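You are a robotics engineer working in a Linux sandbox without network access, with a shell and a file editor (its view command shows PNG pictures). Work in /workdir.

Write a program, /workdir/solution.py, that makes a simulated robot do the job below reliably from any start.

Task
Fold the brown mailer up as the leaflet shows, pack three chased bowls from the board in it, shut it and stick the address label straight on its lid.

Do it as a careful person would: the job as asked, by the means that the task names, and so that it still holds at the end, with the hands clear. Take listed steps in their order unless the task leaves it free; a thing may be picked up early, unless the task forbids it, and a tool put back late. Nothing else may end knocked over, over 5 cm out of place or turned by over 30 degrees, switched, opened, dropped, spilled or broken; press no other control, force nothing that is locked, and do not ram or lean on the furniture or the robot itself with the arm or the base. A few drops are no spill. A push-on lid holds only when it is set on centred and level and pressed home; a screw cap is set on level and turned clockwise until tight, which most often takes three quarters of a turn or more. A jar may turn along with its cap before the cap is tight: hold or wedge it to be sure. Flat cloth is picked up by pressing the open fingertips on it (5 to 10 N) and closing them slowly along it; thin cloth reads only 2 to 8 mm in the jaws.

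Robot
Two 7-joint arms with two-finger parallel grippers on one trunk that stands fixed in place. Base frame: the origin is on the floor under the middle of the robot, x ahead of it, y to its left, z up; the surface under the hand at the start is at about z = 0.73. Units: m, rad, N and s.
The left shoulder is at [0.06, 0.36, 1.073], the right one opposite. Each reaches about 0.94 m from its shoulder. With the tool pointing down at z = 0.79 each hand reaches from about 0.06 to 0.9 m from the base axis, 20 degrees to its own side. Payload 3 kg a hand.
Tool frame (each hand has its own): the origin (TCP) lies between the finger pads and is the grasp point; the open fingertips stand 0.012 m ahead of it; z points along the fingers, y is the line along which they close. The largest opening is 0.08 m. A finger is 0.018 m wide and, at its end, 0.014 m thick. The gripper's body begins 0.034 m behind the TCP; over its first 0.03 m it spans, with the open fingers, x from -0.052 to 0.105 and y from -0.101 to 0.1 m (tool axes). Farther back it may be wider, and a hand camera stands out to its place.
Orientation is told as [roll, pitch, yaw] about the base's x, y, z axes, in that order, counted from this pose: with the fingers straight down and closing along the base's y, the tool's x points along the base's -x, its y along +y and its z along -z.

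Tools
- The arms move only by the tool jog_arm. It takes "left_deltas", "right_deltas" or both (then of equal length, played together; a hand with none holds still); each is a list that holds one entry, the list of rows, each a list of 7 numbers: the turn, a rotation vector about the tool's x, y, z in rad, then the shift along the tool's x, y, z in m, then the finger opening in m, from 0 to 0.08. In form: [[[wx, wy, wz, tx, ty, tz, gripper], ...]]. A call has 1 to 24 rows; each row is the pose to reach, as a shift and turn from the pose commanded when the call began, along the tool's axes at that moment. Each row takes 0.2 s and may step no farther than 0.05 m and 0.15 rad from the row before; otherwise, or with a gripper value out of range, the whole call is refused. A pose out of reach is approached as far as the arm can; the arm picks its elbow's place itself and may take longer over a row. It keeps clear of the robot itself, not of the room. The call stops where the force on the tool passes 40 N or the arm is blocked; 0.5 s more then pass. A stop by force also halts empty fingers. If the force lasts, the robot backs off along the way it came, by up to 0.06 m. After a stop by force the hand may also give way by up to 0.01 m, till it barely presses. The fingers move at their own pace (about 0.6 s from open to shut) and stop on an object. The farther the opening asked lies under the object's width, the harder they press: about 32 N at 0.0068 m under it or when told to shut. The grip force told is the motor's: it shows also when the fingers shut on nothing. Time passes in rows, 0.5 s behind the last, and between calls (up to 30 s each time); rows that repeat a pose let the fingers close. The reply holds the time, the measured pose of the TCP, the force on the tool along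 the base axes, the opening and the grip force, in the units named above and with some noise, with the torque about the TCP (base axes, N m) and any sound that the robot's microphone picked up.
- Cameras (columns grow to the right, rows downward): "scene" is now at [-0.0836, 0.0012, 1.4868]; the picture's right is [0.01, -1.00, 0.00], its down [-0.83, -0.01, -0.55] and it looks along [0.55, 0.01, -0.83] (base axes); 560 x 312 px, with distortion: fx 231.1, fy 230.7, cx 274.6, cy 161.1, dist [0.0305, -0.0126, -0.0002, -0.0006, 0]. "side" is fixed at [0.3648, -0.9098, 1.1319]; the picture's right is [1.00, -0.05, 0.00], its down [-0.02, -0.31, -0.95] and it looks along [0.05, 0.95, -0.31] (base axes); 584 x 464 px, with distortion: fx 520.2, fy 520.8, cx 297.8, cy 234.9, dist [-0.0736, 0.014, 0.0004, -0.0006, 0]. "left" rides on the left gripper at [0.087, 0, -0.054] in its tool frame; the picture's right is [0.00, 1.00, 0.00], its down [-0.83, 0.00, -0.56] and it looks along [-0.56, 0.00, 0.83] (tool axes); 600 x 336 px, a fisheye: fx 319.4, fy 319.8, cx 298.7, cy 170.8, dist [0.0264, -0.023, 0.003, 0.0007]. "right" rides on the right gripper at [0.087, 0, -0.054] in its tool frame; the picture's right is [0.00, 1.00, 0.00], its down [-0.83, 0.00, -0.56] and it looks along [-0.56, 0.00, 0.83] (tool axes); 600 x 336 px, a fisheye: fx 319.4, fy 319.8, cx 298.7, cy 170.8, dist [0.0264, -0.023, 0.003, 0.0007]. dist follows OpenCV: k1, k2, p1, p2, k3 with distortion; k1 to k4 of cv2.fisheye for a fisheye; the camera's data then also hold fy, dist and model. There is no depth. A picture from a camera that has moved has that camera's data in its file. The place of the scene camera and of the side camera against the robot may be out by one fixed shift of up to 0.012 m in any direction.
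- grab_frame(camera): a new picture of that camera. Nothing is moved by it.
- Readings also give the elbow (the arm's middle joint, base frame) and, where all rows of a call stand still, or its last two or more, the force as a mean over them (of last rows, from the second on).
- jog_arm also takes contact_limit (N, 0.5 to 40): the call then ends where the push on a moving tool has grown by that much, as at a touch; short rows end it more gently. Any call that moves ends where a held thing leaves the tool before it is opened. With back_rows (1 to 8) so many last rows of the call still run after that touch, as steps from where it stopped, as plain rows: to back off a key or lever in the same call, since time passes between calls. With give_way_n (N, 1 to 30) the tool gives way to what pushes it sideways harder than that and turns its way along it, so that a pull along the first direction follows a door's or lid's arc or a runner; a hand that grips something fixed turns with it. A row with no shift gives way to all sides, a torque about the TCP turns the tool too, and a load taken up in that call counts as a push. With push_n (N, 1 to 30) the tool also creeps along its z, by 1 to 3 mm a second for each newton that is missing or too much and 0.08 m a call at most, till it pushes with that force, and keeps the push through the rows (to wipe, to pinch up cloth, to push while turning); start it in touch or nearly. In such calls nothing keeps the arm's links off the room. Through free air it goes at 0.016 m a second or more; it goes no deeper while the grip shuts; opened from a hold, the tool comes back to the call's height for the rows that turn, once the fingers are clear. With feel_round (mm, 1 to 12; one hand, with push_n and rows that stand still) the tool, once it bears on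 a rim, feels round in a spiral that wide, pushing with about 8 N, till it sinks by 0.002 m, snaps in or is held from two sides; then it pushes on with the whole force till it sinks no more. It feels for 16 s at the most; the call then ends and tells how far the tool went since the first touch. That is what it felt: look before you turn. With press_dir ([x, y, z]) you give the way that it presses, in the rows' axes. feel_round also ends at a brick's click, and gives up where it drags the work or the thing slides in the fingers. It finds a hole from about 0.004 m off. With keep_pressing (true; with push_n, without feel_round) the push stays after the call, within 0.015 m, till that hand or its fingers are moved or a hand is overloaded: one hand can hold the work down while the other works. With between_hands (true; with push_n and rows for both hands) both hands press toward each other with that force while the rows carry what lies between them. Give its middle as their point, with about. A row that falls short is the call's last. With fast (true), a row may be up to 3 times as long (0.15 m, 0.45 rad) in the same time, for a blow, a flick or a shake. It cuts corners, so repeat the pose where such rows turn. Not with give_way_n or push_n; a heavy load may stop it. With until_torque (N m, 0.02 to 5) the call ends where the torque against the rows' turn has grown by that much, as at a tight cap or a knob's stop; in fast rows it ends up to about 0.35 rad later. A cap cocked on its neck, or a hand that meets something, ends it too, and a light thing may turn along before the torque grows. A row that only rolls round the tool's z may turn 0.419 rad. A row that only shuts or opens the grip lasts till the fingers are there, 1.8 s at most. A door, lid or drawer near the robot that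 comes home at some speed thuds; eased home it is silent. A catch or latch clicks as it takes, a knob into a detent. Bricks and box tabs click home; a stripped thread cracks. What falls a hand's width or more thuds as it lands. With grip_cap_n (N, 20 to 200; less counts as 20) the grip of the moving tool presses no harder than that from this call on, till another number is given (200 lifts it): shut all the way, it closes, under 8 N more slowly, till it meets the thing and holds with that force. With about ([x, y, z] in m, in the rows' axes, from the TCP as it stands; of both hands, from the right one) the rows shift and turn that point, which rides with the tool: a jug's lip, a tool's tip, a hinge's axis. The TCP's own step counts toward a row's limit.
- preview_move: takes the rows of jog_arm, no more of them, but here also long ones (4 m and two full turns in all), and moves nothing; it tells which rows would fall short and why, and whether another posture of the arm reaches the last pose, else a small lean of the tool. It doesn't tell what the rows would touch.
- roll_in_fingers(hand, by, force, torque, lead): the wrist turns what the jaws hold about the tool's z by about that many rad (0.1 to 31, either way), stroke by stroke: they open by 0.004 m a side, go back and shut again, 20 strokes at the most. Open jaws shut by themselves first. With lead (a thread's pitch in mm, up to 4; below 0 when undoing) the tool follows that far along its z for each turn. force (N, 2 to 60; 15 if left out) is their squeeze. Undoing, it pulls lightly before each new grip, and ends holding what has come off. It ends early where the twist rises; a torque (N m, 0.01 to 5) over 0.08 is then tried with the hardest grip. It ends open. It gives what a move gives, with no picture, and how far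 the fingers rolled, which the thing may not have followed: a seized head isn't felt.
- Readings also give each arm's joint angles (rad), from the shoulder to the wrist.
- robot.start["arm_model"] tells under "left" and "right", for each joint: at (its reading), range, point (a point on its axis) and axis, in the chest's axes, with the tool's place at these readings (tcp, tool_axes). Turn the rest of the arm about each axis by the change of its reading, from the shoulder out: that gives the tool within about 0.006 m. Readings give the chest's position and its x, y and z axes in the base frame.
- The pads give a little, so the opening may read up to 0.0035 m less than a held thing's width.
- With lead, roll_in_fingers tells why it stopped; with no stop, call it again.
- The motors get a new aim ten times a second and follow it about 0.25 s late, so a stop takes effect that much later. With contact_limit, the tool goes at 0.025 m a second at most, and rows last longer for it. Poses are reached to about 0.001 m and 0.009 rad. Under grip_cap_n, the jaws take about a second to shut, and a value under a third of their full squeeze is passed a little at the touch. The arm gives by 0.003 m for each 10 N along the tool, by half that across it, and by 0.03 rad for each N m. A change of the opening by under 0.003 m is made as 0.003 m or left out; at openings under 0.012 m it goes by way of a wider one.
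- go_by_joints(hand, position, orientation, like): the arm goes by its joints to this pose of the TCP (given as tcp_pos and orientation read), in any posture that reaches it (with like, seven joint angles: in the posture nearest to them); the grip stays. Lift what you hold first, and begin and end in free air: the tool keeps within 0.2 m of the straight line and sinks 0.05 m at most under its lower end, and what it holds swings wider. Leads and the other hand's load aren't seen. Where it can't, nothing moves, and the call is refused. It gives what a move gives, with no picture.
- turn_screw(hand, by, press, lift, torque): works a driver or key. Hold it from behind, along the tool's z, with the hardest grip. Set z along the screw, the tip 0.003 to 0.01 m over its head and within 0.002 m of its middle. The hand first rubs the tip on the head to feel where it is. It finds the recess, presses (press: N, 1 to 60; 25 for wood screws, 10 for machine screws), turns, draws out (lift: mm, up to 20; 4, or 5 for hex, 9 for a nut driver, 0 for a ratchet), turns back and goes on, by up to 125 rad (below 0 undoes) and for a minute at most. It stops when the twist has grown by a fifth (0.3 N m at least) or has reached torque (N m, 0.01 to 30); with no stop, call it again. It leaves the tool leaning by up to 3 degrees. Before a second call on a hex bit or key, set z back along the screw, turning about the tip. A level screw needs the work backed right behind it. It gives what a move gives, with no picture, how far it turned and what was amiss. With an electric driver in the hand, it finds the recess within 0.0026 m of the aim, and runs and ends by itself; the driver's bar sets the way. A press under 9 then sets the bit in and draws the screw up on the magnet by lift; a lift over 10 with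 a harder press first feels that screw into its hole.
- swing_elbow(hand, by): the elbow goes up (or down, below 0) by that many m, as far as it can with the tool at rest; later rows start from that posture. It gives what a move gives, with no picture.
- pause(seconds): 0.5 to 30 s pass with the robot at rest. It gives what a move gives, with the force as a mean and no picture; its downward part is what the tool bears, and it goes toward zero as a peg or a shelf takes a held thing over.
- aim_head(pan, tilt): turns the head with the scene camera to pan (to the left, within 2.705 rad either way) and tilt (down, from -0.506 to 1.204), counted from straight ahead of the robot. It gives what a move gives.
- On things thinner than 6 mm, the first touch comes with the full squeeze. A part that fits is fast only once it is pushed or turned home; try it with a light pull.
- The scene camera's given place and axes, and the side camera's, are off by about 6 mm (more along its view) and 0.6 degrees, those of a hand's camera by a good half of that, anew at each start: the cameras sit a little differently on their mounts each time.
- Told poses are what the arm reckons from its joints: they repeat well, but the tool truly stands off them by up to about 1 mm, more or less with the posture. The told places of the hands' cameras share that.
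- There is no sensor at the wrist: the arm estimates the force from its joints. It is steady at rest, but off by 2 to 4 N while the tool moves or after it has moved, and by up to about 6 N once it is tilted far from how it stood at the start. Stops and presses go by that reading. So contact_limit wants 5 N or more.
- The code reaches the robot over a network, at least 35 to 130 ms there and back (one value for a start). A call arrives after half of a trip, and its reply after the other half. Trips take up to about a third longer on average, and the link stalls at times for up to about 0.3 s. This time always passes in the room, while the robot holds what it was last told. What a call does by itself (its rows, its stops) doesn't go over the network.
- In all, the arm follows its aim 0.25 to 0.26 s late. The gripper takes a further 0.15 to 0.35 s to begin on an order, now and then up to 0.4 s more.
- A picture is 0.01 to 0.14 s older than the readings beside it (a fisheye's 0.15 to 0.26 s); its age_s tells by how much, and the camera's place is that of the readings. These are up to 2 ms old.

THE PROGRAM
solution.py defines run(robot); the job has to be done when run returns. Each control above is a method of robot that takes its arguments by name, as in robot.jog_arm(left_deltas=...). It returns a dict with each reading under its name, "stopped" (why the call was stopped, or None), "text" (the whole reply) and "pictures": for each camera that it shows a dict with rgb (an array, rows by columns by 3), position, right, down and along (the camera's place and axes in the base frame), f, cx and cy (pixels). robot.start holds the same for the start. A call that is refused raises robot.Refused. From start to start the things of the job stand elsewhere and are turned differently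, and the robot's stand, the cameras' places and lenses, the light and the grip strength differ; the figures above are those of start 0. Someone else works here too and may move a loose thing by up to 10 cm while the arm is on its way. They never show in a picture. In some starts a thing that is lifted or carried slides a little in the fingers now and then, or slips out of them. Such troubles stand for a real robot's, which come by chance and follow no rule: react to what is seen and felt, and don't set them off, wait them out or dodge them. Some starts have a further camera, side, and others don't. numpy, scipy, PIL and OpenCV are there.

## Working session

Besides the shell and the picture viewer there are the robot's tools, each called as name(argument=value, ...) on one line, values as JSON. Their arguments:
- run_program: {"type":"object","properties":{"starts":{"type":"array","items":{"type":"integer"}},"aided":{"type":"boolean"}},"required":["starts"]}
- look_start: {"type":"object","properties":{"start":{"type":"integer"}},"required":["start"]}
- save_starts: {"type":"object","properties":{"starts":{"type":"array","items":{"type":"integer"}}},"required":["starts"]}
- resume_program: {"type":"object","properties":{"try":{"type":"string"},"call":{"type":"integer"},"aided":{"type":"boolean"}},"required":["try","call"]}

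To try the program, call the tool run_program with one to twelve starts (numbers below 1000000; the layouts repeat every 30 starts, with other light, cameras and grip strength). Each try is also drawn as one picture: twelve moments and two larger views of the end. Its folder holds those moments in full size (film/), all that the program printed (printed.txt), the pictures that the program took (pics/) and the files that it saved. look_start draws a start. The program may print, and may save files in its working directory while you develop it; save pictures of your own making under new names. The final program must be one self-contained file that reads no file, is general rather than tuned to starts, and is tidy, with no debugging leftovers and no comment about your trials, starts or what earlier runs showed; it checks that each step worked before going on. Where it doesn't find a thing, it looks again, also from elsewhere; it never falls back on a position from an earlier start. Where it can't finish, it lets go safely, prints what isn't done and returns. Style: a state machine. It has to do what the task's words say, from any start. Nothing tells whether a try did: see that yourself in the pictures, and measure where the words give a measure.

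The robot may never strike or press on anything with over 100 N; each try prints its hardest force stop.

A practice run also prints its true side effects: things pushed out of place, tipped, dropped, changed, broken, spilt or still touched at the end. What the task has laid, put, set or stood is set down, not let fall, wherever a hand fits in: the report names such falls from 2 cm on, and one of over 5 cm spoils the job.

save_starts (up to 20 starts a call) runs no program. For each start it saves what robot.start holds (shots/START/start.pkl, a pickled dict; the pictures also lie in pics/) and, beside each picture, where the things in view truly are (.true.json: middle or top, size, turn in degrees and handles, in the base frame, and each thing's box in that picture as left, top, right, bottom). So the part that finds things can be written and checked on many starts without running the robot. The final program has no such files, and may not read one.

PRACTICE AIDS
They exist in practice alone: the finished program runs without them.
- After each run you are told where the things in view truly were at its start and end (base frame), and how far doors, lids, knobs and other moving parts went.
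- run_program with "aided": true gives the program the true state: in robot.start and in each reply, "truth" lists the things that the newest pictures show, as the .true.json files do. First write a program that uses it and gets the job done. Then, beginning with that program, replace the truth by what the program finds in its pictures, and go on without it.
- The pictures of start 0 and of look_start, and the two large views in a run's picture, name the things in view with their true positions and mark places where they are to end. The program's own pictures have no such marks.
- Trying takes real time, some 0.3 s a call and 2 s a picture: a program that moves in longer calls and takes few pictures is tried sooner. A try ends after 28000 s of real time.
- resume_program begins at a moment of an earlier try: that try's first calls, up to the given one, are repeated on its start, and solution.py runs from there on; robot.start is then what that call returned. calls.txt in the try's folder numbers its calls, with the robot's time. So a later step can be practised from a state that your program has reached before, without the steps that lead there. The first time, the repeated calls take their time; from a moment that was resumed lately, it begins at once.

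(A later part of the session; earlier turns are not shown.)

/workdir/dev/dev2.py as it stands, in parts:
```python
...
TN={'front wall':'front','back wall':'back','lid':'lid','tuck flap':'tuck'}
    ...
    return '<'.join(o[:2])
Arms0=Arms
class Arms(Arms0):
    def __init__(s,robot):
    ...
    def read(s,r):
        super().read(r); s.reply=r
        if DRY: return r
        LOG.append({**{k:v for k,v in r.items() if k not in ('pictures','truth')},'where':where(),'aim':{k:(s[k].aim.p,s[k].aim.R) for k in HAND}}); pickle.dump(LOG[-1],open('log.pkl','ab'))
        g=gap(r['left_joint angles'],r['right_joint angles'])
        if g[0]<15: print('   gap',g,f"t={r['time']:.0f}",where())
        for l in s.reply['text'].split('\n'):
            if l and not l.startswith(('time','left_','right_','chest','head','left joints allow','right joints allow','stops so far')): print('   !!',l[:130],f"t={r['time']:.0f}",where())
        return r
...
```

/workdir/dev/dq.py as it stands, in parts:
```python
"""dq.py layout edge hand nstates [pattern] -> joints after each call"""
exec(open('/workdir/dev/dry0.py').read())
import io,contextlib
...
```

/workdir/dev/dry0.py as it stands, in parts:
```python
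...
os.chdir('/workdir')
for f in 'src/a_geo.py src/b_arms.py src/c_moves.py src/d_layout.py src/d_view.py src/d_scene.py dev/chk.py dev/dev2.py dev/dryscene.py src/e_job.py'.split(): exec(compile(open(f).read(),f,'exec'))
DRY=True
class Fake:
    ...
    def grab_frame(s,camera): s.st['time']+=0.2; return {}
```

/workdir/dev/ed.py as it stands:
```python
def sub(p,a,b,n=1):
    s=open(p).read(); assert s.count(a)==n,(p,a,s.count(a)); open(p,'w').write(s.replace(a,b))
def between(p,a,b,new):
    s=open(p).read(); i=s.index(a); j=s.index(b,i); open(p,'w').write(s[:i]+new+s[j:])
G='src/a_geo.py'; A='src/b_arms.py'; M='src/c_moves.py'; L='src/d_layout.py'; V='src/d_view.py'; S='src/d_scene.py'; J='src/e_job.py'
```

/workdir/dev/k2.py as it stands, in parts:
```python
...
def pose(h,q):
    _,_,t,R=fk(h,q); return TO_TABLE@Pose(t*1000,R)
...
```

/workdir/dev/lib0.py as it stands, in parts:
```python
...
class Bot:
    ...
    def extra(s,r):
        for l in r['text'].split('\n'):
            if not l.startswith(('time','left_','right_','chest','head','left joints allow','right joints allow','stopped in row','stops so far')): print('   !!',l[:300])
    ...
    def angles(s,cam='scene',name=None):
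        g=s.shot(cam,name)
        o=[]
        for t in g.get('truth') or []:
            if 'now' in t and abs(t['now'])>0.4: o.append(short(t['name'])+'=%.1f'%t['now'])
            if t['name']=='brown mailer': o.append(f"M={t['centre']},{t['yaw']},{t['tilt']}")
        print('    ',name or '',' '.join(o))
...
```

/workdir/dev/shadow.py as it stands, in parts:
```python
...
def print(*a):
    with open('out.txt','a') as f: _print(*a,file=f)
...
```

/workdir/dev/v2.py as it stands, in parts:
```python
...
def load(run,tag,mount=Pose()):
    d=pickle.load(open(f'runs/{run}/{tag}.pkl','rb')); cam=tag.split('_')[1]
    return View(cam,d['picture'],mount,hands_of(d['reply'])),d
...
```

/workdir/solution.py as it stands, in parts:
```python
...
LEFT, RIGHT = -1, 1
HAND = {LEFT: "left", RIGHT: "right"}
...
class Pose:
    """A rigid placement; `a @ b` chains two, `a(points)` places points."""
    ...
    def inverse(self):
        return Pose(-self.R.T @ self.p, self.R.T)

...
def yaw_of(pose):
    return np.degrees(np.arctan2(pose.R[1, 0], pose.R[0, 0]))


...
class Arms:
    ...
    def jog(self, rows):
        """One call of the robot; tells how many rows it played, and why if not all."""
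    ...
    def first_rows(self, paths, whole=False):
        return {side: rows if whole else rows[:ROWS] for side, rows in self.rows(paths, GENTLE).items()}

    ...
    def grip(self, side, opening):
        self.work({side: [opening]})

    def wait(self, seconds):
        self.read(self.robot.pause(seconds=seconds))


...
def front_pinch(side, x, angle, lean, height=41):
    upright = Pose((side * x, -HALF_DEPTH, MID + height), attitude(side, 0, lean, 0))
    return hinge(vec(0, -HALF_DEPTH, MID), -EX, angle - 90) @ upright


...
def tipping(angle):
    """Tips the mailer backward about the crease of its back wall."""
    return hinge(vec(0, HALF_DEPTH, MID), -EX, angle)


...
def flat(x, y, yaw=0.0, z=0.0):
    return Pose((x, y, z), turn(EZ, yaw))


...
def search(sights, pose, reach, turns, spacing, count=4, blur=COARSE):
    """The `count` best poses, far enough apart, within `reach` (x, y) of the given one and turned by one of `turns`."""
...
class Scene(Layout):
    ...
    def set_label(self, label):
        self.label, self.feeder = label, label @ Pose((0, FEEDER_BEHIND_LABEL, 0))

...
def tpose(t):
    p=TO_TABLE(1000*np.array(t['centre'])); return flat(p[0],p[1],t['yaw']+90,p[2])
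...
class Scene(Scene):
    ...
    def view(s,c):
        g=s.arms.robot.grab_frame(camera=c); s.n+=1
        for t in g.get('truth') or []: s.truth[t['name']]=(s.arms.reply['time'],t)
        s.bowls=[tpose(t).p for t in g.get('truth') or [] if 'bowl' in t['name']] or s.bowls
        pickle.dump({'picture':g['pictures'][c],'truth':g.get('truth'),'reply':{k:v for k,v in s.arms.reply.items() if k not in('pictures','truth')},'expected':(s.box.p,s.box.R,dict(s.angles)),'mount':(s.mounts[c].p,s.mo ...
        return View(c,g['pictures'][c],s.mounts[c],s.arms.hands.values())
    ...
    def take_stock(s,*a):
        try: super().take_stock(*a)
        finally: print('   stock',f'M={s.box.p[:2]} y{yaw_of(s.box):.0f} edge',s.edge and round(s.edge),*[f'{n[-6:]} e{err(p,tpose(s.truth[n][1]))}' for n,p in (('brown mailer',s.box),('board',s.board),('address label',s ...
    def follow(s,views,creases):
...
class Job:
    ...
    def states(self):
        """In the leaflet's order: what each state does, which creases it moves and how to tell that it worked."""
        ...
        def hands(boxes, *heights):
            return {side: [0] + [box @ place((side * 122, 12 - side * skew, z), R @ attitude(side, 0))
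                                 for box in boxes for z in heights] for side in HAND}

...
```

```bash
cd /workdir && dev/o 074_start7 150 | tail -n +3; ls -la --time-style=full-iso runs/074_start19/{out.txt,solution.py,p01_scene.pkl} runs/074_start7/{out.txt,p01_scene.pkl} runs/074_start0/{out.txt,p01_scene.pkl} | cut -c30-; cat dev/lg.py
```

```text
   <9 t38> M=-33,563,36 d=0,0,-0 e=1,1,-0 q1.5
lift the front wall, attempt 1
   !! stopped in row 17 (left hand): OVER t=48 slide:13<bring_to_edge:9
   !! stopped in row 5 (left hand): OVER t=50 slide:13<bring_to_edge:9
   <11 t59> M=2,456,4 d=2,4,4 e=-1,1,-1 q1.4
   <12 t98> M=14,461,4 d=12,4,-0 e=0,1,0 q1.3 F=89(88) LFE=0(0) RFE=0(0)
crease the front wall, attempt 1
   <13 t103> M=-1,498,-0 d=-1,-2,-0 e=-1,1,-0 q1.4
   <15 t139> M=0,500,-1 d=1,2,-1 e=0,1,-1 q1.4 F=93(93) LFE=-32(-30) RFE=-32(-30)
start the back crease, attempt 1
   <17 t184> M=0,501,-0 d=0,1,-0 e=-1,2,-0 q1.4 F=89(89) B=21
lift the back wall, attempt 1
   <19 t222> M=-1,502,1 d=-1,1,1 e=-1,1,-0 q1.3 B=46
crease the back wall, attempt 1
   <21 t263> M=0,499,0 d=1,-3,-1 e=0,1,0 q1.2 F=90 B=86
fold the left ears in, attempt 1
   <22 t278> M=-1,501,0 d=-1,1,0 e=-0,2,0 q1.2 RBE=0(-12)
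   <23 t318> M=-1,501,0 d=0,0,-0 e=0,1,0 q1.4 F=90(89) B=81(80) LFE=81(81) LBE=77 RBE=0(-12)
raise the left side, attempt 1
   <24 t349> M=1,502,0 d=1,1,0 e=1,1,0 q1.2 F=90(89) B=78(78) LO=44 RBE=0(-8)
roll the left side in, attempt 1
   <25 t355> M=1,501,0 d=-0,-1,-0 e=1,1,0 q1.2 B=78(78) RBE=0(-8)
   <26 t366> M=-2,500,0 d=-3,-1,-0 e=-2,0,0 q1.0 LBE=77(86) RBE=0(-8)
   !! heard: click, click t=401 roll_side:37<fold_side:10
   <28 t421> M=-2,500,-0 d=0,0,-0 e=0,0,-0 q1.2 F=90 B=90 LO=89(90) LT=90(90)
fold the right ears in, attempt 1
   <29 t438> M=-76,501,0 d=-0,1,0 e=-0,2,0 q1.1
   <30 t479> M=-76,502,0 d=0,1,-0 e=-0,1,0 q1.2 RFE=81(82) RBE=80
raise the right side, attempt 1
   <31 t508> M=-77,502,-0 d=-1,0,-0 e=-1,2,-0 q0.9 RO=45
roll the right side in, attempt 1
   !! stopped in row 1 (right hand): the held thing left the tool; the commanded pose is now the measured one t=535 roll_side:28<fold_side:10
   !! heard: click, click t=546 roll_side:37<fold_side:10
   <33 t568> M=-1,501,-0 d=0,1,-0 e=0,1,-0 q1.2 RO=89(90) RT=90(92)
pack the bowls, attempt 1
   <34> loose -394,542(e2) -393,447(e2) -380,338(e110)
   <35> loose -394,543(e2) -394,447(e3) -396,601(e37) -468,340(e132) -380,338(e110)
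   <37 t600> M=-1,504,0 d=-0,2,0 e=-1,1,0 q1.1
   packed 43,24
   <38> loose -393,542(e1) -468,340(e217) -380,338(e205)
   <39> loose -320,223(e328) -393,542(e1)
   <40> loose -393,541(e2) -189,290(e324) -320,223(e328)
   <41> loose -349,297(e250) -274,291(e279) -173,292(e322) -393,541(e2)
   <42> loose -158,283(e318) -349,297(e250) -274,291(e279) -393,541(e2)
   <43> loose -226,190(e390) -76,248(e305) -297,162(e393) -227,373(e237) -349,297(e250) -393,541(e2)
   <44> loose -392,542(e1) -192,288(e324) -226,190(e390) -76,248(e305) -297,162(e393) -349,297(e250)
   !! left hand out of reach, approached as far as the arm can: row 4 (row 4: joint 4 at its end (1 is at the shoulder); short by 0.015  t=642 find_bo
Trouble: out of reach, approached as far as the arm can: row 4 (row 4: joint 4 at its end (1 is at the shoulder); short by 0.015 m and 0.035 rad)
   <46 t654> M=-0,504,0 d=1,0,0 e=-0,1,0 q1.1
pack the bowls, attempt 2
   <48 t660> M=-1,504,0 d=-1,-0,-0 e=-1,1,0 q1.0
   packed 44,24
   <49> loose -392,542(e1) -176,288(e327) -226,190(e390) -76,248(e305) -297,162(e393) -349,297(e250)
   !! left hand out of reach, approached as far as the arm can: row 4 (row 4: joint 4 at its end (1 is at the shoulder); short by 0.017  t=670 find_bo
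Trouble: out of reach, approached as far as the arm can: row 4 (row 4: joint 4 at its end (1 is at the shoulder); short by 0.017 m and 0.035 rad)
   <51 t682> M=-0,504,0 d=1,0,0 e=-0,1,0 q1.1
pack the bowls, attempt 3
   <53 t688> M=-1,504,0 d=-1,0,-0 e=-1,1,0 q1.1
   packed 43,24
   <54> loose -391,543(e1) -176,288(e327) -226,190(e390) -76,248(e305) -297,162(e393) -349,297(e250)
   !! left hand out of reach, approached as far as the arm can: row 4 (row 4: joint 4 at its end (1 is at the shoulder); short by 0.015  t=698 find_bo
Trouble: out of reach, approached as far as the arm can: row 4 (row 4: joint 4 at its end (1 is at the shoulder); short by 0.015 m and 0.035 rad)
   <56 t710> M=-0,504,0 d=1,-0,0 e=-0,1,0 q1.1
Not done: pack the bowls; fold the tuck flap; fold the left wing; fold the right wing; bend the lid forward; shut the lid; stick the label on
57 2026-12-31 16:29:34.896429969 +0000 runs/074_start0/out.txt
01 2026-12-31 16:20:56.596433440 +0000 runs/074_start0/p01_scene.pkl
73 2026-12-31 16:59:09.541615842 +0000 runs/074_start19/out.txt
79 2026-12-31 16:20:55.632797097 +0000 runs/074_start19/p01_scene.pkl
57 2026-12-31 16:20:50.623980773 +0000 runs/074_start19/solution.py
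79 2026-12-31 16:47:01.795231527 +0000 runs/074_start7/out.txt
21 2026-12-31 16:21:09.596881725 +0000 runs/074_start7/p01_scene.pkl
import sys,pickle,numpy as np
np.set_printoptions(precision=1,suppress=True,linewidth=220)
f=open(f'/workdir/runs/{sys.argv[1]}/log.pkl','rb'); L=[]
while f.peek(1): L.append(pickle.load(f))
a,b=float(sys.argv[2]),float(sys.argv[3])
H=sys.argv[4] if len(sys.argv)>4 else 'lr'
T=lambda p:np.array([-p[1],p[0],p[2]])
for i,r in enumerate(L):
    if a<=r['time']<=b:
        o=[]
        for h,k in (('left',-1),('right',1)):
            if h[0] in H:
                p=T(np.array(r[h+'_tcp_pos'])*1000)-(0,0,730)
                o.append(f"{h[0]} {p} F{np.round(T(r[h+'_contact_force']))} w{1000*r[h+'_gripper_width']:.0f}"+(f" q{np.round(r[h+'_joint angles'],2).tolist()}" if 'q' in H else ''))
        print(f"{r['time']:.0f}",*o,r['where'])
```

```bash
cd /workdir && python3 dev/lg.py 074_start0 100 137; python3 dev/lg.py 074_start0 188 235;  python3 dev/lg.py 074_start19 70 88;  python3 dev/lg.py 074_start19 140 165
```

```text
101 l [-107.5  336.9  169.4] F[1. 1. 0.] w0 r [ 73.2 359.8  89.6] F[-0.  1. -1.] w0 pin:2<lift_front:11
104 l [-56.3 337.7  91. ] F[-3.  0.  0.] w0 r [ 73.2 360.3  89.6] F[ 1.  0. -2.] w0 pin:2<lift_front:11
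105 l [-56.7 337.5  27.2] F[-3.  0.  1.] w80 r [ 73.2 360.2  89.7] F[ 1.  1. -2.] w0 pin:3<lift_front:11
107 l [-56.8 337.4  17.2] F[-3. -3. 20.] w80 r [ 73.3 360.1  89.7] F[ 2.  0. -2.] w0 pin:4<lift_front:11
108 l [-56.8 337.4  17.2] F[-3. -2. 17.] w80 r [ 73.2 360.1  89.7] F[ 1.  1. -2.] w0 bear_down:1<pin:5
110 l [-56.8 337.4  17.2] F[-2. -2. 17.] w80 r [ 42.7 234.7  31.5] F[ 1.  0. -1.] w80 lift_front:12<succeeds:2
112 l [-56.8 337.4  17.2] F[-3. -3. 17.] w80 r [ 42.7 235.4   9.7] F[ 0.  2. -0.] w80 lift_front:13<succeeds:2
114 l [-56.8 337.8  17.2] F[-2. -1. 13.] w80 r [ 43.4 241.3  10. ] F[ 2. -5. -3.] w80 lift_front:16<succeeds:2
117 l [-56.6 339.6  19. ] F[-3.  3.  4.] w80 r [ 39.4 281.   44.9] F[ 2. -1. -3.] w80 lift_front:17<succeeds:2
119 l [-56.7 339.3  17.1] F[-2.  5. 17.] w79 r [ 39.2 281.1  45.1] F[ 1.  0. -3.] w80 lift_front:17<succeeds:2
122 l [-57.9 341.4  18.9] F[-2.  6.  9.] w80 r [ 39.2 265.4  39.5] F[-0. -2.  1.] w7 lift_front:17<succeeds:2
123 l [-57.6 338.5  17. ] F[-7.  8. 21.] w79 r [ 39.5 264.3  37.9] F[ 1. -2. -3.] w13 lift_front:17<succeeds:2
125 l [-57.9 338.   17.3] F[-3.  1.  4.] w80 r [ 38.7 261.1  37.2] F[0. 1. 0.] w13 lift_front:17<succeeds:2
127 l [-57.5 338.   17.4] F[-2. -1.  4.] w80 r [ 38.2 261.4  38.8] F[2. 2. 2.] w13 lift_front:17<succeeds:2
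128 l [-58.7 338.8  25.8] F[-3. -0.  1.] w80 r [ 38.3 261.2  38.9] F[1. 1. 0.] w13 lift_front:19<succeeds:2
130 l [-59.1 338.6  26.3] F[-3.  1.  4.] w80 r [ 38.2 261.3  40.1] F[ 1. -0.  2.] w3 close_on:1<lift_front:20
131 l [-87.9 337.5 105.6] F[-3.  1.  1.] w80 r [ 38.3 261.4  40. ] F[ 1. -0.  5.] w3 lift_front:21<succeeds:2
132 l [-87.5 337.5 105.2] F[-3.  1.  1.] w80 r [ 41.7 255.   40.1] F[-1.  2.  2.] w3 lift_front:22<succeeds:2
135 l [-123.6  336.1  176.7] F[-0.  1. -0.] w80 r [ 41.7 254.3  40.2] F[1. 1. 6.] w3 rest:2<look:3
136 l [-160.1  335.   246.7] F[-2.  1.  1.] w80 r [ 41.6 254.5  40.2] F[-0.  1.  1.] w3 rest:2<look:3
189 l [-89.7 323.2 114.9] F[-1. -0.  1.] w0 r [160.1 334.9 246.5] F[ 0.  1. -1.] w30 pinch_front:2<crease_back:7
190 l [-71.4 323.1  42.6] F[-2.  0.  2.] w30 r [159.9 334.7 246.6] F[ 0. -0.  0.] w30 pinch_front:3<crease_back:7
192 l [-71.6 323.1  42.7] F[-2.  0.  2.] w3 r [159.9 334.8 246.5] F[ 0. -0.  0.] w30 close_on:1<pinch_front:4
194 l [-71.6 323.2  42.7] F[-1.  1.  1.] w3 r [117.  409.3 167.7] F[-0.  0.  0.] w30 pin:2<crease_back:8
196 l [-71.6 323.2  42.7] F[-2.  0.  0.] w3 r [ 73.4 484.8  89.7] F[-0.  1.  1.] w30 pin:2<crease_back:8
198 l [-71.6 323.2  42.7] F[-2.  1.  1.] w3 r [ 72.7 484.4  24.3] F[1. 1. 1.] w0 pin:3<crease_back:8
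199 l [-71.6 323.   42.7] F[-2.  1.  0.] w3 r [ 73.1 484.3  16.3] F[ 3. -4. 18.] w0 pin:4<crease_back:8
200 l [-71.5 323.   42.7] F[-4. -1.  3.] w3 r [ 73.  484.3  16.3] F[ 3. -4. 18.] w0 bear_down:1<pin:5
204 l [-69.9 400.2 125.8] F[-3.  2.  0.] w0 r [ 72.5 486.3  18. ] F[1. 0. 5.] w0 crease_back:9<succeeds:2
206 l [-69.7 414.9 130.8] F[-4.  3.  1.] w0 r [ 72.5 486.3  17.9] F[1. 0. 5.] w0 crease_back:9<succeeds:2
209 l [-69.7 414.8 130.8] F[-4.  3.  2.] w0 r [ 72.5 486.3  18. ] F[ 0. -1.  5.] w0 crease_back:10<succeeds:2
211 l [-71.  353.7  99.2] F[-1.  1.  1.] w0 r [ 72.5 486.3  18.1] F[ 0. -0.  5.] w0 crease_back:11<succeeds:2
213 l [-70.9 353.9  99.2] F[-2.  1.  1.] w0 r [ 72.1 487.8  27.9] F[-0.  0. -1.] w0 crease_back:12<succeeds:2
215 l [-70.9 354.   99.2] F[-1.  2.  1.] w0 r [163.2 494.3 125.2] F[1. 1. 0.] w0 crease_back:13<succeeds:2
217 l [-70.9 353.9  99.2] F[-1.  2.  1.] w0 r [217.1 467.4 168.4] F[ 0.  1. -0.] w0 crease_back:14<succeeds:2
219 l [-70.8 353.9  99.2] F[-1.  2.  0.] w0 r [270.2 440.  211.3] F[-1.  0. -0.] w0 crease_back:14<succeeds:2
221 l [-70.5 327.6  68.3] F[-2.  1.  5.] w0 r [270.2 440.1 211.2] F[ 0.  0. -0.] w0 crease_back:15<succeeds:2
222 l [-70.5 327.5  68.2] F[-3.  0.  6.] w0 r [270.  440.1 211.3] F[ 1.  0. -1.] w0 crease_back:15<succeeds:2
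223 l [-71.  327.9  68.3] F[-3.  1.  6.] w0 r [270.2 440.2 211.3] F[ 0.  0. -2.] w0 crease_back:15<succeeds:2
224 l [-71.  327.7  68.2] F[-3.  0.  6.] w0 r [270.  440.1 211.4] F[ 0.  0. -1.] w0 crease_back:15<succeeds:2
226 l [-71.  327.5  68.3] F[-2. -0.  5.] w0 r [270.2 440.3 211.2] F[-1.  0. -1.] w0 crease_back:15<succeeds:2
227 l [-71.  327.4  68.1] F[-3.  0.  6.] w0 r [270.  440.2 211.4] F[-1.  1.  0.] w0 crease_back:15<succeeds:2
228 l [-71.  326.7  67.8] F[-3.  0.  7.] w0 r [269.9 439.9 211.6] F[-0.  1.  0.] w0 crease_back:15<succeeds:2
230 l [-70.7 327.2  67.4] F[0. 0. 0.] w0 r [270.  440.  211.4] F[ 0.  1. -0.] w0 succeeds:2<withdraw:10
231 l [-70.9 327.1  67.8] F[0. 0. 0.] w0 r [270.  440.  211.4] F[ 0.  1. -0.] w0 succeeds:2<withdraw:10
233 l [-71.1 327.5  67.3] F[-0.  1. -2.] w0 r [270.  440.  211.4] F[ 0. -0. -1.] w0 succeeds:2<withdraw:10
234 l [-71.1 327.5  67.4] F[-1.  2. -2.] w0 r [270.  440.  211.4] F[-0.  0. -1.] w0 succeeds:2<withdraw:10
72 l [-55.2 526.8  16.5] F[-2. -5. 16.] w80 r [ 43.5 422.6  10.7] F[1. 0. 2.] w80 lift_front:13<succeeds:2
74 l [-55.3 527.8  16.6] F[-2. -3. 15.] w80 r [ 43.1 430.6   9.2] F[ 2. -5.  1.] w80 lift_front:16<succeeds:2
78 l [-55.1 527.6  16.6] F[-2. -3. 16.] w80 r [ 39.1 451.2  36.7] F[3. 6. 0.] w14 lift_front:17<succeeds:2
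80 l [-55.6 528.   21. ] F[-0. -1. -1.] w80 r [ 38.6 449.6  38.4] F[3. 2. 1.] w13 lift_front:19<succeeds:2
81 l [-56.1 529.8  23.4] F[-1.  3.  5.] w80 r [ 38.8 448.2  39.6] F[ 3. -1.  3.] w4 close_on:1<lift_front:20
82 l [-84.4 526.4 101.3] F[-1. -1. -1.] w80 r [ 39.1 449.   39.4] F[ 3. -0.  5.] w3 lift_front:21<succeeds:2
84 l [-84.7 527.3 100.9] F[-1. -1. -1.] w80 r [ 42.5 443.4  39.8] F[-0.  2.  6.] w3 lift_front:22<succeeds:2
86 l [-122.   459.2  173.8] F[-1. -1.  0.] w80 r [ 42.8 443.1  39.8] F[1. 2. 6.] w3 rest:2<look:3
87 l [-158.8  391.6  246.7] F[-0. -0. -0.] w80 r [ 42.8 443.   39.8] F[1. 2. 7.] w3 rest:2<look:3
143 l [-70.9 445.6  42. ] F[-0. -1. -0.] w3 r [ 73.8 605.4  88.9] F[1. 0. 1.] w30 pin:2<crease_back:8
144 l [-70.9 445.6  41.9] F[-1. -1. -0.] w3 r [ 73.9 605.9  25.4] F[1. 1. 2.] w0 pin:3<crease_back:8
146 l [-70.7 445.6  42.1] F[-0.  1.  0.] w3 r [ 73.8 605.9  15.9] F[ 2. -4. 17.] w0 pin:4<crease_back:8
147 l [-70.7 445.6  42.2] F[ 1. -1.  0.] w3 r [ 73.8 606.1  15.9] F[ 2. -5. 18.] w0 bear_down:1<pin:5
151 l [-70.8 534.9 131.6] F[-2. -6.  0.] w3 r [ 73.9 607.8  16.5] F[ 2. -0. 17.] w0 crease_back:9<succeeds:2
154 l [-70.8 535.  131.5] F[-2. -5. -0.] w3 r [ 73.9 607.9  16.5] F[ 2.  0. 16.] w0 crease_back:10<succeeds:2
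157 l [-70.1 475.9  99.8] F[ 1.  0. -2.] w3 r [ 74.  607.7  16.2] F[ 2.  0. 15.] w0 crease_back:11<succeeds:2
158 l [-70.7 476.2  99.6] F[-1. -1. -1.] w3 r [ 74.5 607.9  20.1] F[2. 0. 0.] w0 crease_back:12<succeeds:2
160 l [-70.6 476.2  99.6] F[-1. -1. -1.] w3 r [164.5 614.3 119.7] F[ 1. -0. -0.] w0 crease_back:13<succeeds:2
163 l [-70.5 476.1  99.7] F[-1. -2. -0.] w3 r [271.2 560.  211.7] F[2. 2. 0.] w0 crease_back:14<succeeds:2
```

View /workdir/runs/074_start0/film.png

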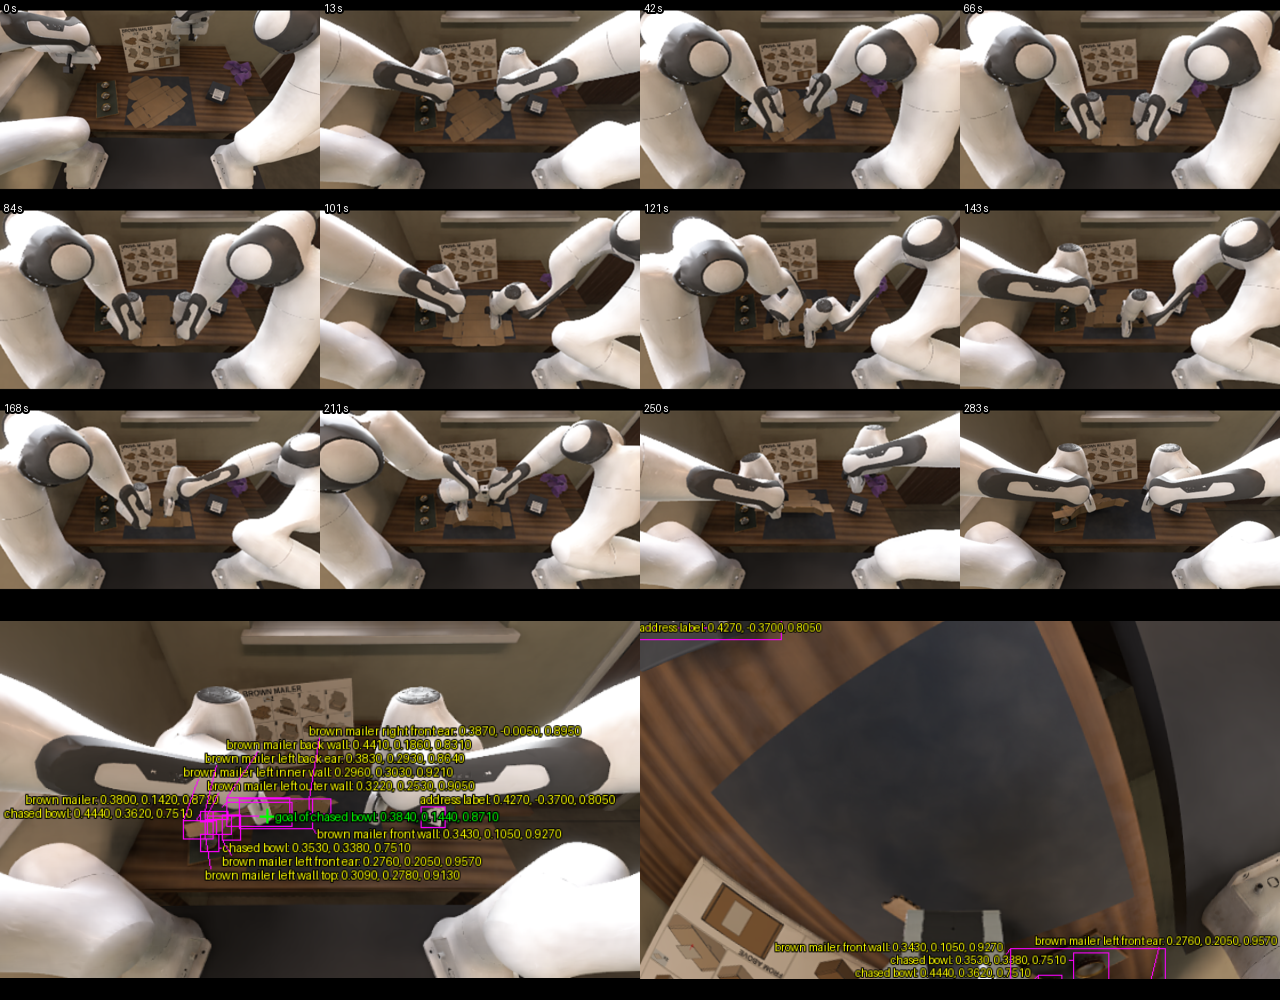

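```bash
cd /workdir && cat dev/x4.py | head -40; awk '$2>=198 && $2<=207 || $3>=198 && $3<=207' runs/074_start0/calls.txt | cut -c1-150 | head; head -3 runs/074_start0/calls.txt | cut -c1-150; python3 - <<'E'
import pickle
for run,t0,t1 in (('074_start0',190,207),('074_start21',132,148),('074_start19',138,152),('074_start7',145,160)):
    f=open(f'/workdir/runs/{run}/log.pkl','rb'); L=[]
    while f.peek(1): L.append(pickle.load(f))
    print(run,[(round(r['time']),round(1000*r['left_gripper_width'],1),r['left_finger_force']) for r in L if t0<=r['time']<=t1])
E
```

```text
def run(robot):
    job=Job(robot); A=job.arms; A.read=lambda r:Arms0.read(A,r); h=A[RIGHT]; h.opening=0; A[LEFT].opening=0
    def show(tag):
        T={t['name']:t for c in('scene','left','side') for t in robot.grab_frame(camera=c)['truth']}
        print(tag,f'z{h.pose.p[2]:.1f} F{h.force[2]:.0f}',*[f"{n[13:] or 'base'}:{1000*T[n]['centre'][2]-730:.0f}"+(f"t{T[n].get('tilt')}" if len(n)<13 else '') for n in ['brown mailer']+['brown mailer '+k for k in('left inner wall','left outer wall','right outer wall','right inner wall','front wall','back wall')] if n in T],T.get('brown mailer front wall',{}).get('now'))
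    show('start'); p=h.pose
    for dz in (10,20,30,44): job.work({RIGHT:[p.shifted(0,0,dz)]},6); show(dz)
    job.wait(2); show('wait')
    for dz in (30,20,10,5,0): job.work({RIGHT:[p.shifted(0,0,dz)]},6); show(dz)
118 199.3 s jog_arm
119 200.2 s jog_arm
120 203.9 s jog_arm
121 205.5 s jog_arm
1 2.8 s jog_arm
2 4.0 s aim_head
3 5.1 s pause
074_start0 [(190, 30.1, 0.0), (192, 2.9, 31.9), (194, 2.9, 32.0), (196, 2.9, 31.9), (198, 2.9, 32.2), (199, 2.9, 31.8), (200, 2.9, 32.2), (204, 0.0, 25.3), (206, 0.0, 24.9)]
074_start21 [(132, 30.0, 0.1), (133, 3.0, 23.1), (136, 3.0, 22.8), (138, 3.0, 22.7), (139, 3.0, 22.8), (141, 3.0, 23.0), (142, 3.0, 23.2), (146, 0.0, 18.5), (148, 0.0, 17.6)]
074_start19 [(139, 2.9, 39.6), (143, 2.9, 39.8), (144, 2.9, 40.2), (146, 2.9, 39.9), (147, 2.9, 39.7), (151, 2.9, 40.3)]
074_start7 [(146, 30.1, 0.0), (148, 2.9, 26.7), (152, 2.9, 27.0), (153, 2.9, 26.6), (155, 2.9, 26.8), (156, 2.9, 26.9), (159, 2.9, 27.1)]
```

```bash
cd /workdir && python3 - <<'E'
exec(open('dev/ed.py').read())
sub('dev/dev2.py',"'aim':{k:(s[k].aim.p,s[k].aim.R) for k in HAND}})","'aim':{k:(s[k].aim.p,s[k].aim.R) for k in HAND},'job':snapshot()})")
sub('dev/dev2.py',"Arms0=Arms\n",'''def snapshot():
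    f=sys._getframe()
    while f:
        j=f.f_locals.get('self')
        if isinstance(j,Job) and hasattr(j,'labelled'):
            s=j.scene; P=lambda p:p and (p.p.tolist(),p.R.tolist())
            return dict(box=P(s.box),angles={k:float(v) for k,v in s.angles.items()},edge=s.edge and float(s.edge),board=P(s.board),label=P(s.label),loose=[b.tolist() for b in s.loose],packed=[b.tolist() for b in s.packed],mounts={c:P(m) for c,m in s.mounts.items()},redness={c:float(v) for c,v in s.card_redness.items()},holding=list(j.holding),latched=list(j.latched))
        f=f.f_back
def resumed(robot):
    job=Job(robot); s=job.scene; S=STATE; P=lambda p:Pose(p[0],np.array(p[1]))
    s.box=P(S['box']); s.angles.update(S['angles']); s.edge=S['edge']; s.board=P(S['board']); s.set_label(P(S['label'])); s.loose=[np.array(b) for b in S['loose']]; s.packed=[np.array(b) for b in S['packed']]
    s.mounts.update({c:P(m) for c,m in S['mounts'].items()}); s.card_redness=S['redness']; job.holding=set(S['holding']); job.latched=set(S['latched'])
    for k,h in job.arms.hands.items():
        if robot.start[h.name+'_finger_force']>5: h.opening=0.0
        a=P(S['aim'][k])
        if np.linalg.norm(a.p-h.pose.p)<15: h.aim=a
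    return job
def go_on(job,first,last=99):
    S=job.states()[first:last]; job.states=lambda:S; job.run()
def truth(job,*cams):
    T={t['name']:t for c in cams or ('scene',) for t in job.arms.robot.grab_frame(camera=c)['truth']}
    return {('box' if n=='brown mailer' else TN.get(n[13:],n)):t for n,t in T.items()}
Arms0=Arms
''')
E
cat > dev/res <<'E'
#!/usr/bin/env python3
"""res RUN TIME extra.py|first[:last] -> builds solution.py to resume at the last call up to TIME"""
import sys,pickle,glob,os,subprocess,numpy as np,re
os.chdir('/workdir'); run,T=sys.argv[1],float(sys.argv[2])
f=open(f'runs/{run}/log.pkl','rb'); L=[]
while f.peek(1): L.append(pickle.load(f))
i=max(i for i,r in enumerate(L) if r['time']<=T+0.5); r=L[i]
nxt=L[min(i+1,len(L)-1)]
S=nxt.get('job') if len(sys.argv)>4 else r.get('job')
P=lambda p:(np.array(p[0]).tolist(),np.array(p[1]).tolist())
if not S:
    exec(open('dev/dry0.py').read()); n=int(run.split('start')[1])%30; fk_=Fake(n,0,False); TT={t['name']:t for t in fk_.start['truth']}
    D=[pickle.load(open(p,'rb')) for p in sorted(glob.glob(f'runs/{run}/p*.pkl'))]; k=max(k for k,d in enumerate(D) if d['reply']['time']<=T+0.5); d=D[k]
    out=open(f'runs/{run}/out.txt').read(); m=[m for m in re.finditer(r'<\d+ t(\d+)> M=(\S+),(\S+),(\S+)',out) if float(m[1])<=T+1][-1]
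    Q=lambda p:(p.p.tolist(),p.R.tolist())
    S=dict(box=Q(flat(*map(float,m.groups()[1:]))),angles={a:float(b) for a,b in d['expected'][2].items()},edge=float(re.search(r'edge (\d+)',out)[1]),board=Q(flat(*tpose(TT['board']).p[:2],yaw_of(tpose(TT['board'])),10)),label=Q(tpose(TT['address label'])),
      loose=[(tpose(t).p+(0,0,11)).tolist() for t in fk_.start['truth'] if 'bowl' in t['name']],packed=[],mounts={c:P(next(e['mount'] for e in D[7:] if c in e['picture'].get('camera',c) and e['picture']['f']==fk_.start['pictures'][c]['f'])) if 0 else P(pickle.load(open(sorted(glob.glob(f'runs/{run}/p*_{c}.pkl'))[4],'rb'))['mount']) for c in('left','right')},redness={a:float(b) for a,b in d['redness'].items()},holding=[],latched=[])
S['aim']={k:P(a) for k,a in nxt['aim'].items()}
calls=[l.split() for l in open(f'runs/{run}/calls.txt')]; call=max(int(c[0]) for c in calls if c[0].isdigit() and float(c[1])<=r['time']+0.06)
x=sys.argv[3]
subprocess.run(['dev/mk3']+[x]*x.endswith('.py'))
with open('solution.py','a') as f:
    f.write(f'\nSTATE={S!r}\n')
    if not x.endswith('.py'): f.write(f'def run(robot): go_on(resumed(robot),{x.replace(":",",")})\n')
print('try',run,'call',call,'t',r['time'],r['where'])
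E
chmod +x dev/res
cat > dev/x5.py <<'E'
def run(robot):
    job=resumed(robot); A=job.arms; h=A[LEFT]
    for angle in range(8,61,4):
        played,trouble=A.jog(A.first_rows({LEFT:[job.box @ tipping(angle) @ front_pinch(LEFT, 70, 89 - min(angle, 10), 15)]}))
        T=truth(job,'scene','right'); w=T.get('front'); b=T.get('box')
        print(angle,f'w{h.width:.1f} F',h.force,'R',A[RIGHT].force,w and h.pose.inverse()(tpose(w).p),w and w['now'],b and (tpose(b).p,b.get('tilt')),T.get('back',{}).get('now'))
        if h.width<1: break
    A.grip(LEFT,30); A.wait(1); T=truth(job,'scene','right'); print(T.get('box'),T.get('front'))
E
dev/res 074_start0 200 x5.py
```

```text
Traceback (most recent call last):
  File "/workdir/dev/res", line 12, in <module>
    exec(open('dev/dry0.py').read()); n=int(run.split('start')[1])%30; fk_=Fake(n,0,False); TT={t['name']:t for t in fk_.start['truth']}
                                            ^^^^^^^^^
AttributeError: 'function' object has no attribute 'split'
```

```bash
cd /workdir && sed -i 's/\brun,T=/RUN,T=/; s/{run}/{RUN}/g; s/run\.split/RUN.split/; s/print(.try.,run,/print("try",RUN,/' dev/res && dev/res 074_start0 200 x5.py
```

```text
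try 074_start0 call 119 t 200.2 bear_down:1<pin:5
```

resume_program(try="074_start0", call=119, aided=true)

```text
start 0: the program crashed; ended at 202 s after 3 calls; force stops 4, the hardest at 51 N; side effects: parcel front is still touched; parcel back is still touched; picture: runs/075_start0/film.png
truly, at the start (base frame, m): brown mailer middle [0.393, 0.005, 0.731], turned -53.0 degrees; chased bowl middle [0.536, 0.386, 0.751], turned -75.0 degrees; brown mailer inside top [0.396, 0.008, 0.733], turned -53.0 degrees; chased bowl middle [0.444, 0.362, 0.751], turned -75.0 degrees; chased bowl middle [0.353, 0.338, 0.751], turned -75.0 degrees; address label middle [0.427, -0.37, 0.805], turned -116.0 degrees; board middle [0.444, 0.362, 0.735], turned -75.0 degrees; leaflet middle [0.825, 0.06, 0.863], turned -78.0 degrees; brown mailer right inner wall middle [0.507, -0.146, 0.731], turned to 0.0 degrees (shut 90.0, open 0.0); brown mailer right back ear middle [0.536, -0.045, 0.731], turned to 0.0 degrees (shut 90.0, open 0.0); brown mailer right wall top middle [0.489, -0.122, 0.731], turned to 0.0 degrees (shut 90.0, open 0.0); brown mailer right lid wing middle [0.597, 0.019, 0.731], turned to 0.0 degrees (shut 90.0, open 0.0); brown mailer left lid wing middle [0.463, 0.197, 0.731], turned to 0.0 degrees (shut 90.0, open 0.0); brown mailer right outer wall middle [0.471, -0.098, 0.731], turned to -0.0 degrees (shut 90.0, open 0.0); brown mailer left back ear middle [0.385, 0.157, 0.731], turned to 0.0 degrees (shut 90.0, open 0.0); brown mailer left inner wall middle [0.279, 0.157, 0.731], turned to 0.0 degrees (shut 90.0, open 0.0)
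truly, at the end (base frame, m): brown mailer middle [0.383, 0.001, 0.741], turned -91.0 degrees; chased bowl middle [0.536, 0.386, 0.751], turned -75.0 degrees; brown mailer inside top [0.387, 0.001, 0.742], turned -91.0 degrees; chased bowl middle [0.444, 0.362, 0.751], turned -75.0 degrees; chased bowl middle [0.353, 0.338, 0.751], turned -75.0 degrees; address label middle [0.427, -0.37, 0.805], turned -116.0 degrees; brown mailer left front ear middle [0.314, 0.125, 0.773], turned to -27.2 degrees (shut 90.0, open 0.0); brown mailer right back ear middle [0.466, -0.126, 0.733], turned to 0.1 degrees (shut 90.0, open 0.0); brown mailer front wall middle [0.324, 0.002, 0.774], turned to 83.1 degrees (shut 90.0, open 0.0); brown mailer back wall middle [0.469, 0.0, 0.733], turned to 3.1 degrees (shut 90.0, open 0.0); brown mailer right lid wing middle [0.553, -0.112, 0.732], turned to 0.3 degrees (shut 90.0, open 0.0); brown mailer left outer wall middle [0.385, 0.131, 0.741], turned to 0.0 degrees (shut 90.0, open 0.0); brown mailer lid middle [0.552, -0.001, 0.732], turned to 3.3 degrees (shut 90.0, open 0.0); brown mailer left wall top middle [0.385, 0.161, 0.741], turned to 0.2 degrees (shut 90.0, open 0.0); brown mailer right outer wall middle [0.382, -0.129, 0.741], turned to 0.0 degrees (shut 90.0, open 0.0); brown mailer right wall top middle [0.381, -0.159, 0.741], turned to 0.2 degrees (shut 90.0, open 0.0)
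truly, parts that move: brown mailer right inner wall turns from 90 (shut) to 0 (open) degrees: 0 at the start, 0 to 0 on the way, -0 at the end; brown mailer right back ear turns from 90 (shut) to 0 (open) degrees: 0 at the start, 0 to 0.1 on the way, 0.1 at the end; brown mailer right wall top turns from 90 (shut) to 0 (open) degrees: 0 at the start, 0 to 0.3 on the way, 0.2 at the end; brown mailer right lid wing turns from 90 (shut) to 0 (open) degrees: 0 at the start, 0 to 0.3 on the way, 0.3 at the end; brown mailer left lid wing turns from 90 (shut) to 0 (open) degrees: 0 at the start, 0 to 1.3 on the way, 1.3 at the end; brown mailer right outer wall turns from 90 (shut) to 0 (open) degrees: -0 at the start, -0 to -0 on the way, 0 at the end; brown mailer left back ear turns from 90 (shut) to 0 (open) degrees: 0 at the start, 0 to 1.7 on the way, 1.1 at the end; brown mailer left inner wall turns from 90 (shut) to 0 (open) degrees: 0 at the start, 0 to 0 on the way, -0 at the end
Traceback (most recent call last):
  File "solution.py", line 1888, in run
    print(angle,f'w{h.width:.1f} F',h.force,'R',A[RIGHT].force,w and h.pose.inverse()(tpose(w).p),w and w['now'],b and (tpose(b).p,b.get('tilt')),T.get('back',{}).get('now'))
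                                                                                      ~~~~~^^^
  File "solution.py", line 1143, in tpose
    p=TO_TABLE(1000*np.array(t['centre'])); return flat(p[0],p[1],t['yaw']+90,p[2])
                                                                  ~^^^^^^^
KeyError: 'yaw'
```

```bash
cd /workdir; dev/o $(ls runs | tail -1) 220
```

```text
sed: can't read /workdir/runs/075_start0/out.txt: No such file or directory
```

```bash
cd /workdir && sed -i "s/t\['yaw'\]+90/t.get('yaw',-90)+90/" dev/shadow.py && dev/res 074_start0 200 x5.py
```

```text
try 074_start0 call 119 t 200.2 bear_down:1<pin:5
```

resume_program(try="074_start0", call=119, aided=true)

```text
start 0: the program ran to its end; ended at 221 s after 34 calls; force stops 0; side effects: parcel back is still touched; picture: runs/076_start0/film.png
truly, at the start (base frame, m): brown mailer middle [0.393, 0.005, 0.731], turned -53.0 degrees; chased bowl middle [0.536, 0.386, 0.751], turned -75.0 degrees; brown mailer inside top [0.396, 0.008, 0.733], turned -53.0 degrees; chased bowl middle [0.444, 0.362, 0.751], turned -75.0 degrees; chased bowl middle [0.353, 0.338, 0.751], turned -75.0 degrees; address label middle [0.427, -0.37, 0.805], turned -116.0 degrees; board middle [0.444, 0.362, 0.735], turned -75.0 degrees; leaflet middle [0.825, 0.06, 0.863], turned -78.0 degrees; brown mailer right inner wall middle [0.507, -0.146, 0.731], turned to 0.0 degrees (shut 90.0, open 0.0); brown mailer right back ear middle [0.536, -0.045, 0.731], turned to 0.0 degrees (shut 90.0, open 0.0); brown mailer right wall top middle [0.489, -0.122, 0.731], turned to 0.0 degrees (shut 90.0, open 0.0); brown mailer right lid wing middle [0.597, 0.019, 0.731], turned to 0.0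 degrees (shut 90.0, open 0.0); brown mailer left lid wing middle [0.463, 0.197, 0.731], turned to 0.0 degrees (shut 90.0, open 0.0); brown mailer right outer wall middle [0.471, -0.098, 0.731], turned to -0.0 degrees (shut 90.0, open 0.0); brown mailer left back ear middle [0.385, 0.157, 0.731], turned to 0.0 degrees (shut 90.0, open 0.0); brown mailer left inner wall middle [0.279, 0.157, 0.731], turned to 0.0 degrees (shut 90.0, open 0.0)
truly, at the end (base frame, m): brown mailer middle [0.386, 0.004, 0.736], turned -92.0 degrees; chased bowl middle [0.536, 0.386, 0.751], turned -75.0 degrees; brown mailer inside top [0.39, 0.004, 0.738], turned -92.0 degrees; chased bowl middle [0.444, 0.362, 0.751], turned -75.0 degrees; chased bowl middle [0.353, 0.338, 0.751], turned -75.0 degrees; address label middle [0.427, -0.37, 0.805], turned -116.0 degrees; brown mailer right back ear middle [0.465, -0.125, 0.732], turned to 0.2 degrees (shut 90.0, open 0.0); brown mailer back wall middle [0.471, 0.0, 0.732], turned to 4.6 degrees (shut 90.0, open 0.0); brown mailer right lid wing middle [0.553, -0.114, 0.732], turned to 1.0 degrees (shut 90.0, open 0.0); brown mailer lid middle [0.555, -0.003, 0.732], turned to 0.6 degrees (shut 90.0, open 0.0); brown mailer front wall middle [0.33, 0.006, 0.767], turned to 92.0 degrees (shut 90.0, open 0.0); brown mailer left front ear middle [0.323, 0.129, 0.768], turned to -27.2 degrees (shut 90.0, open 0.0); brown mailer right outer wall middle [0.381, -0.126, 0.737], turned to 0.7 degrees (shut 90.0, open 0.0); brown mailer left outer wall middle [0.391, 0.134, 0.737], turned to 0.6 degrees (shut 90.0, open 0.0); brown mailer right wall top middle [0.38, -0.156, 0.737], turned to 0.1 degrees (shut 90.0, open 0.0); brown mailer left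 wall top middle [0.392, 0.163, 0.737], turned to 0.1 degrees (shut 90.0, open 0.0)
truly, parts that move: brown mailer right inner wall turns from 90 (shut) to 0 (open) degrees: 0 at the start, 0 to 0 on the way, 0 at the end; brown mailer right back ear turns from 90 (shut) to 0 (open) degrees: 0 at the start, 0 to 0.2 on the way, 0.2 at the end; brown mailer right wall top turns from 90 (shut) to 0 (open) degrees: 0 at the start, 0 to 0.2 on the way, 0.1 at the end; brown mailer right lid wing turns from 90 (shut) to 0 (open) degrees: 0 at the start, 0 to 1 on the way, 1 at the end; brown mailer left lid wing turns from 90 (shut) to 0 (open) degrees: 0 at the start, 0 to 0 on the way, 0 at the end; brown mailer right outer wall turns from 90 (shut) to 0 (open) degrees: -0 at the start, -0 to 0.7 on the way, 0.7 at the end; brown mailer left back ear turns from 90 (shut) to 0 (open) degrees: 0 at the start, 0 to 0 on the way, 0 at the end; brown mailer left inner wall turns from 90 (shut) to 0 (open) degrees: 0 at the start, 0 to 0 on the way, 0 at the end
```

```bash
cd /workdir; dev/o $(ls runs | tail -1) 420
```

```text
8 w2.9 F [-5.3 -1.2 -2.1] R [ 2.6 -2.7 17.8] [-63.6  -0.   32.8] 83.1 (array([ -1., 383.,  11.]), 6) 3.0
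12 w2.9 F [-3.  -1.8 -0.2] R [ 3.  -2.  17.6] [-63.4   0.7  32.8] 82.3 (array([ -1., 384.,  16.]), 9) 4.2
16 w2.9 F [-4.  -1.9 -0.2] R [ 2.5 -0.9 16.9] [-63.8  -0.2  32.8] 82.7 (array([ -1., 385.,  20.]), 13) 7.2
20 w2.9 F [-4.3 -3.1 -1.1] R [ 2.8 -0.9 18. ] [-64.1  -0.3  33. ] 83.8 (array([ -2., 386.,  25.]), 16) 9.1
24 w2.9 F [-6.8 -3.1 -0.2] R [ 2.5 -1.2 19. ] [-64.3   0.3  32.6] 84.6 (array([ -1., 388.,  29.]), 19) 11.2
28 w2.9 F [-7.9 -4.2  0.8] R [ 2.5 -0.4 18.3] [-64.2  -0.7  33.1] 86.0 (array([ -2., 390.,  33.]), 23) 13.6
32 w2.9 F [-8.2 -5.2 -0.1] R [ 2.3 -0.  18.7] [-63.7   0.1  32.1] 86.8 (array([ -2., 392.,  38.]), 26) 15.5
36 w2.9 F [-9.4 -7.1  1.9] R [ 1.8  0.5 18.1] [-63.3  -0.2  32.9] 86.8 (array([ -2., 394.,  41.]), 30) 20.3
40 w2.9 F [-9.2 -3.5  0.9] R [ 2.1  1.2 17.5] [-63.2  -0.5  33.8] 86.6 (array([ -2., 397.,  45.]), 34) 24.9
   !! stopped in row 4 (left hand): the held thing left the tool; the commanded pose is now the measured one t=218 
44 w0.0 F [-2.  -0.3  0.4] R [0.5 0.7 4.2] [-37.    2.6 109.1] 92.0 (array([ -4., 386.,   6.]), 5) 4.6
{'name': 'brown mailer', 'centre': [0.386, 0.004, 0.736], 'size': [0.206, 0.118, 0.003], 'yaw': -92.0, 'tilt': 5, 'foot_top_z': [0.73, 0.743]} {'name': 'brown mailer front wall', 'centre': [0.33, 0.006, 0.767], 'moves': 'turns', 'axis': [0.04, 1.0, 0.0], 'pivot': [0.327, 0.006, 0.741], 'now': 92.0, 'shut_open': [90.0, 0.0]}
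```

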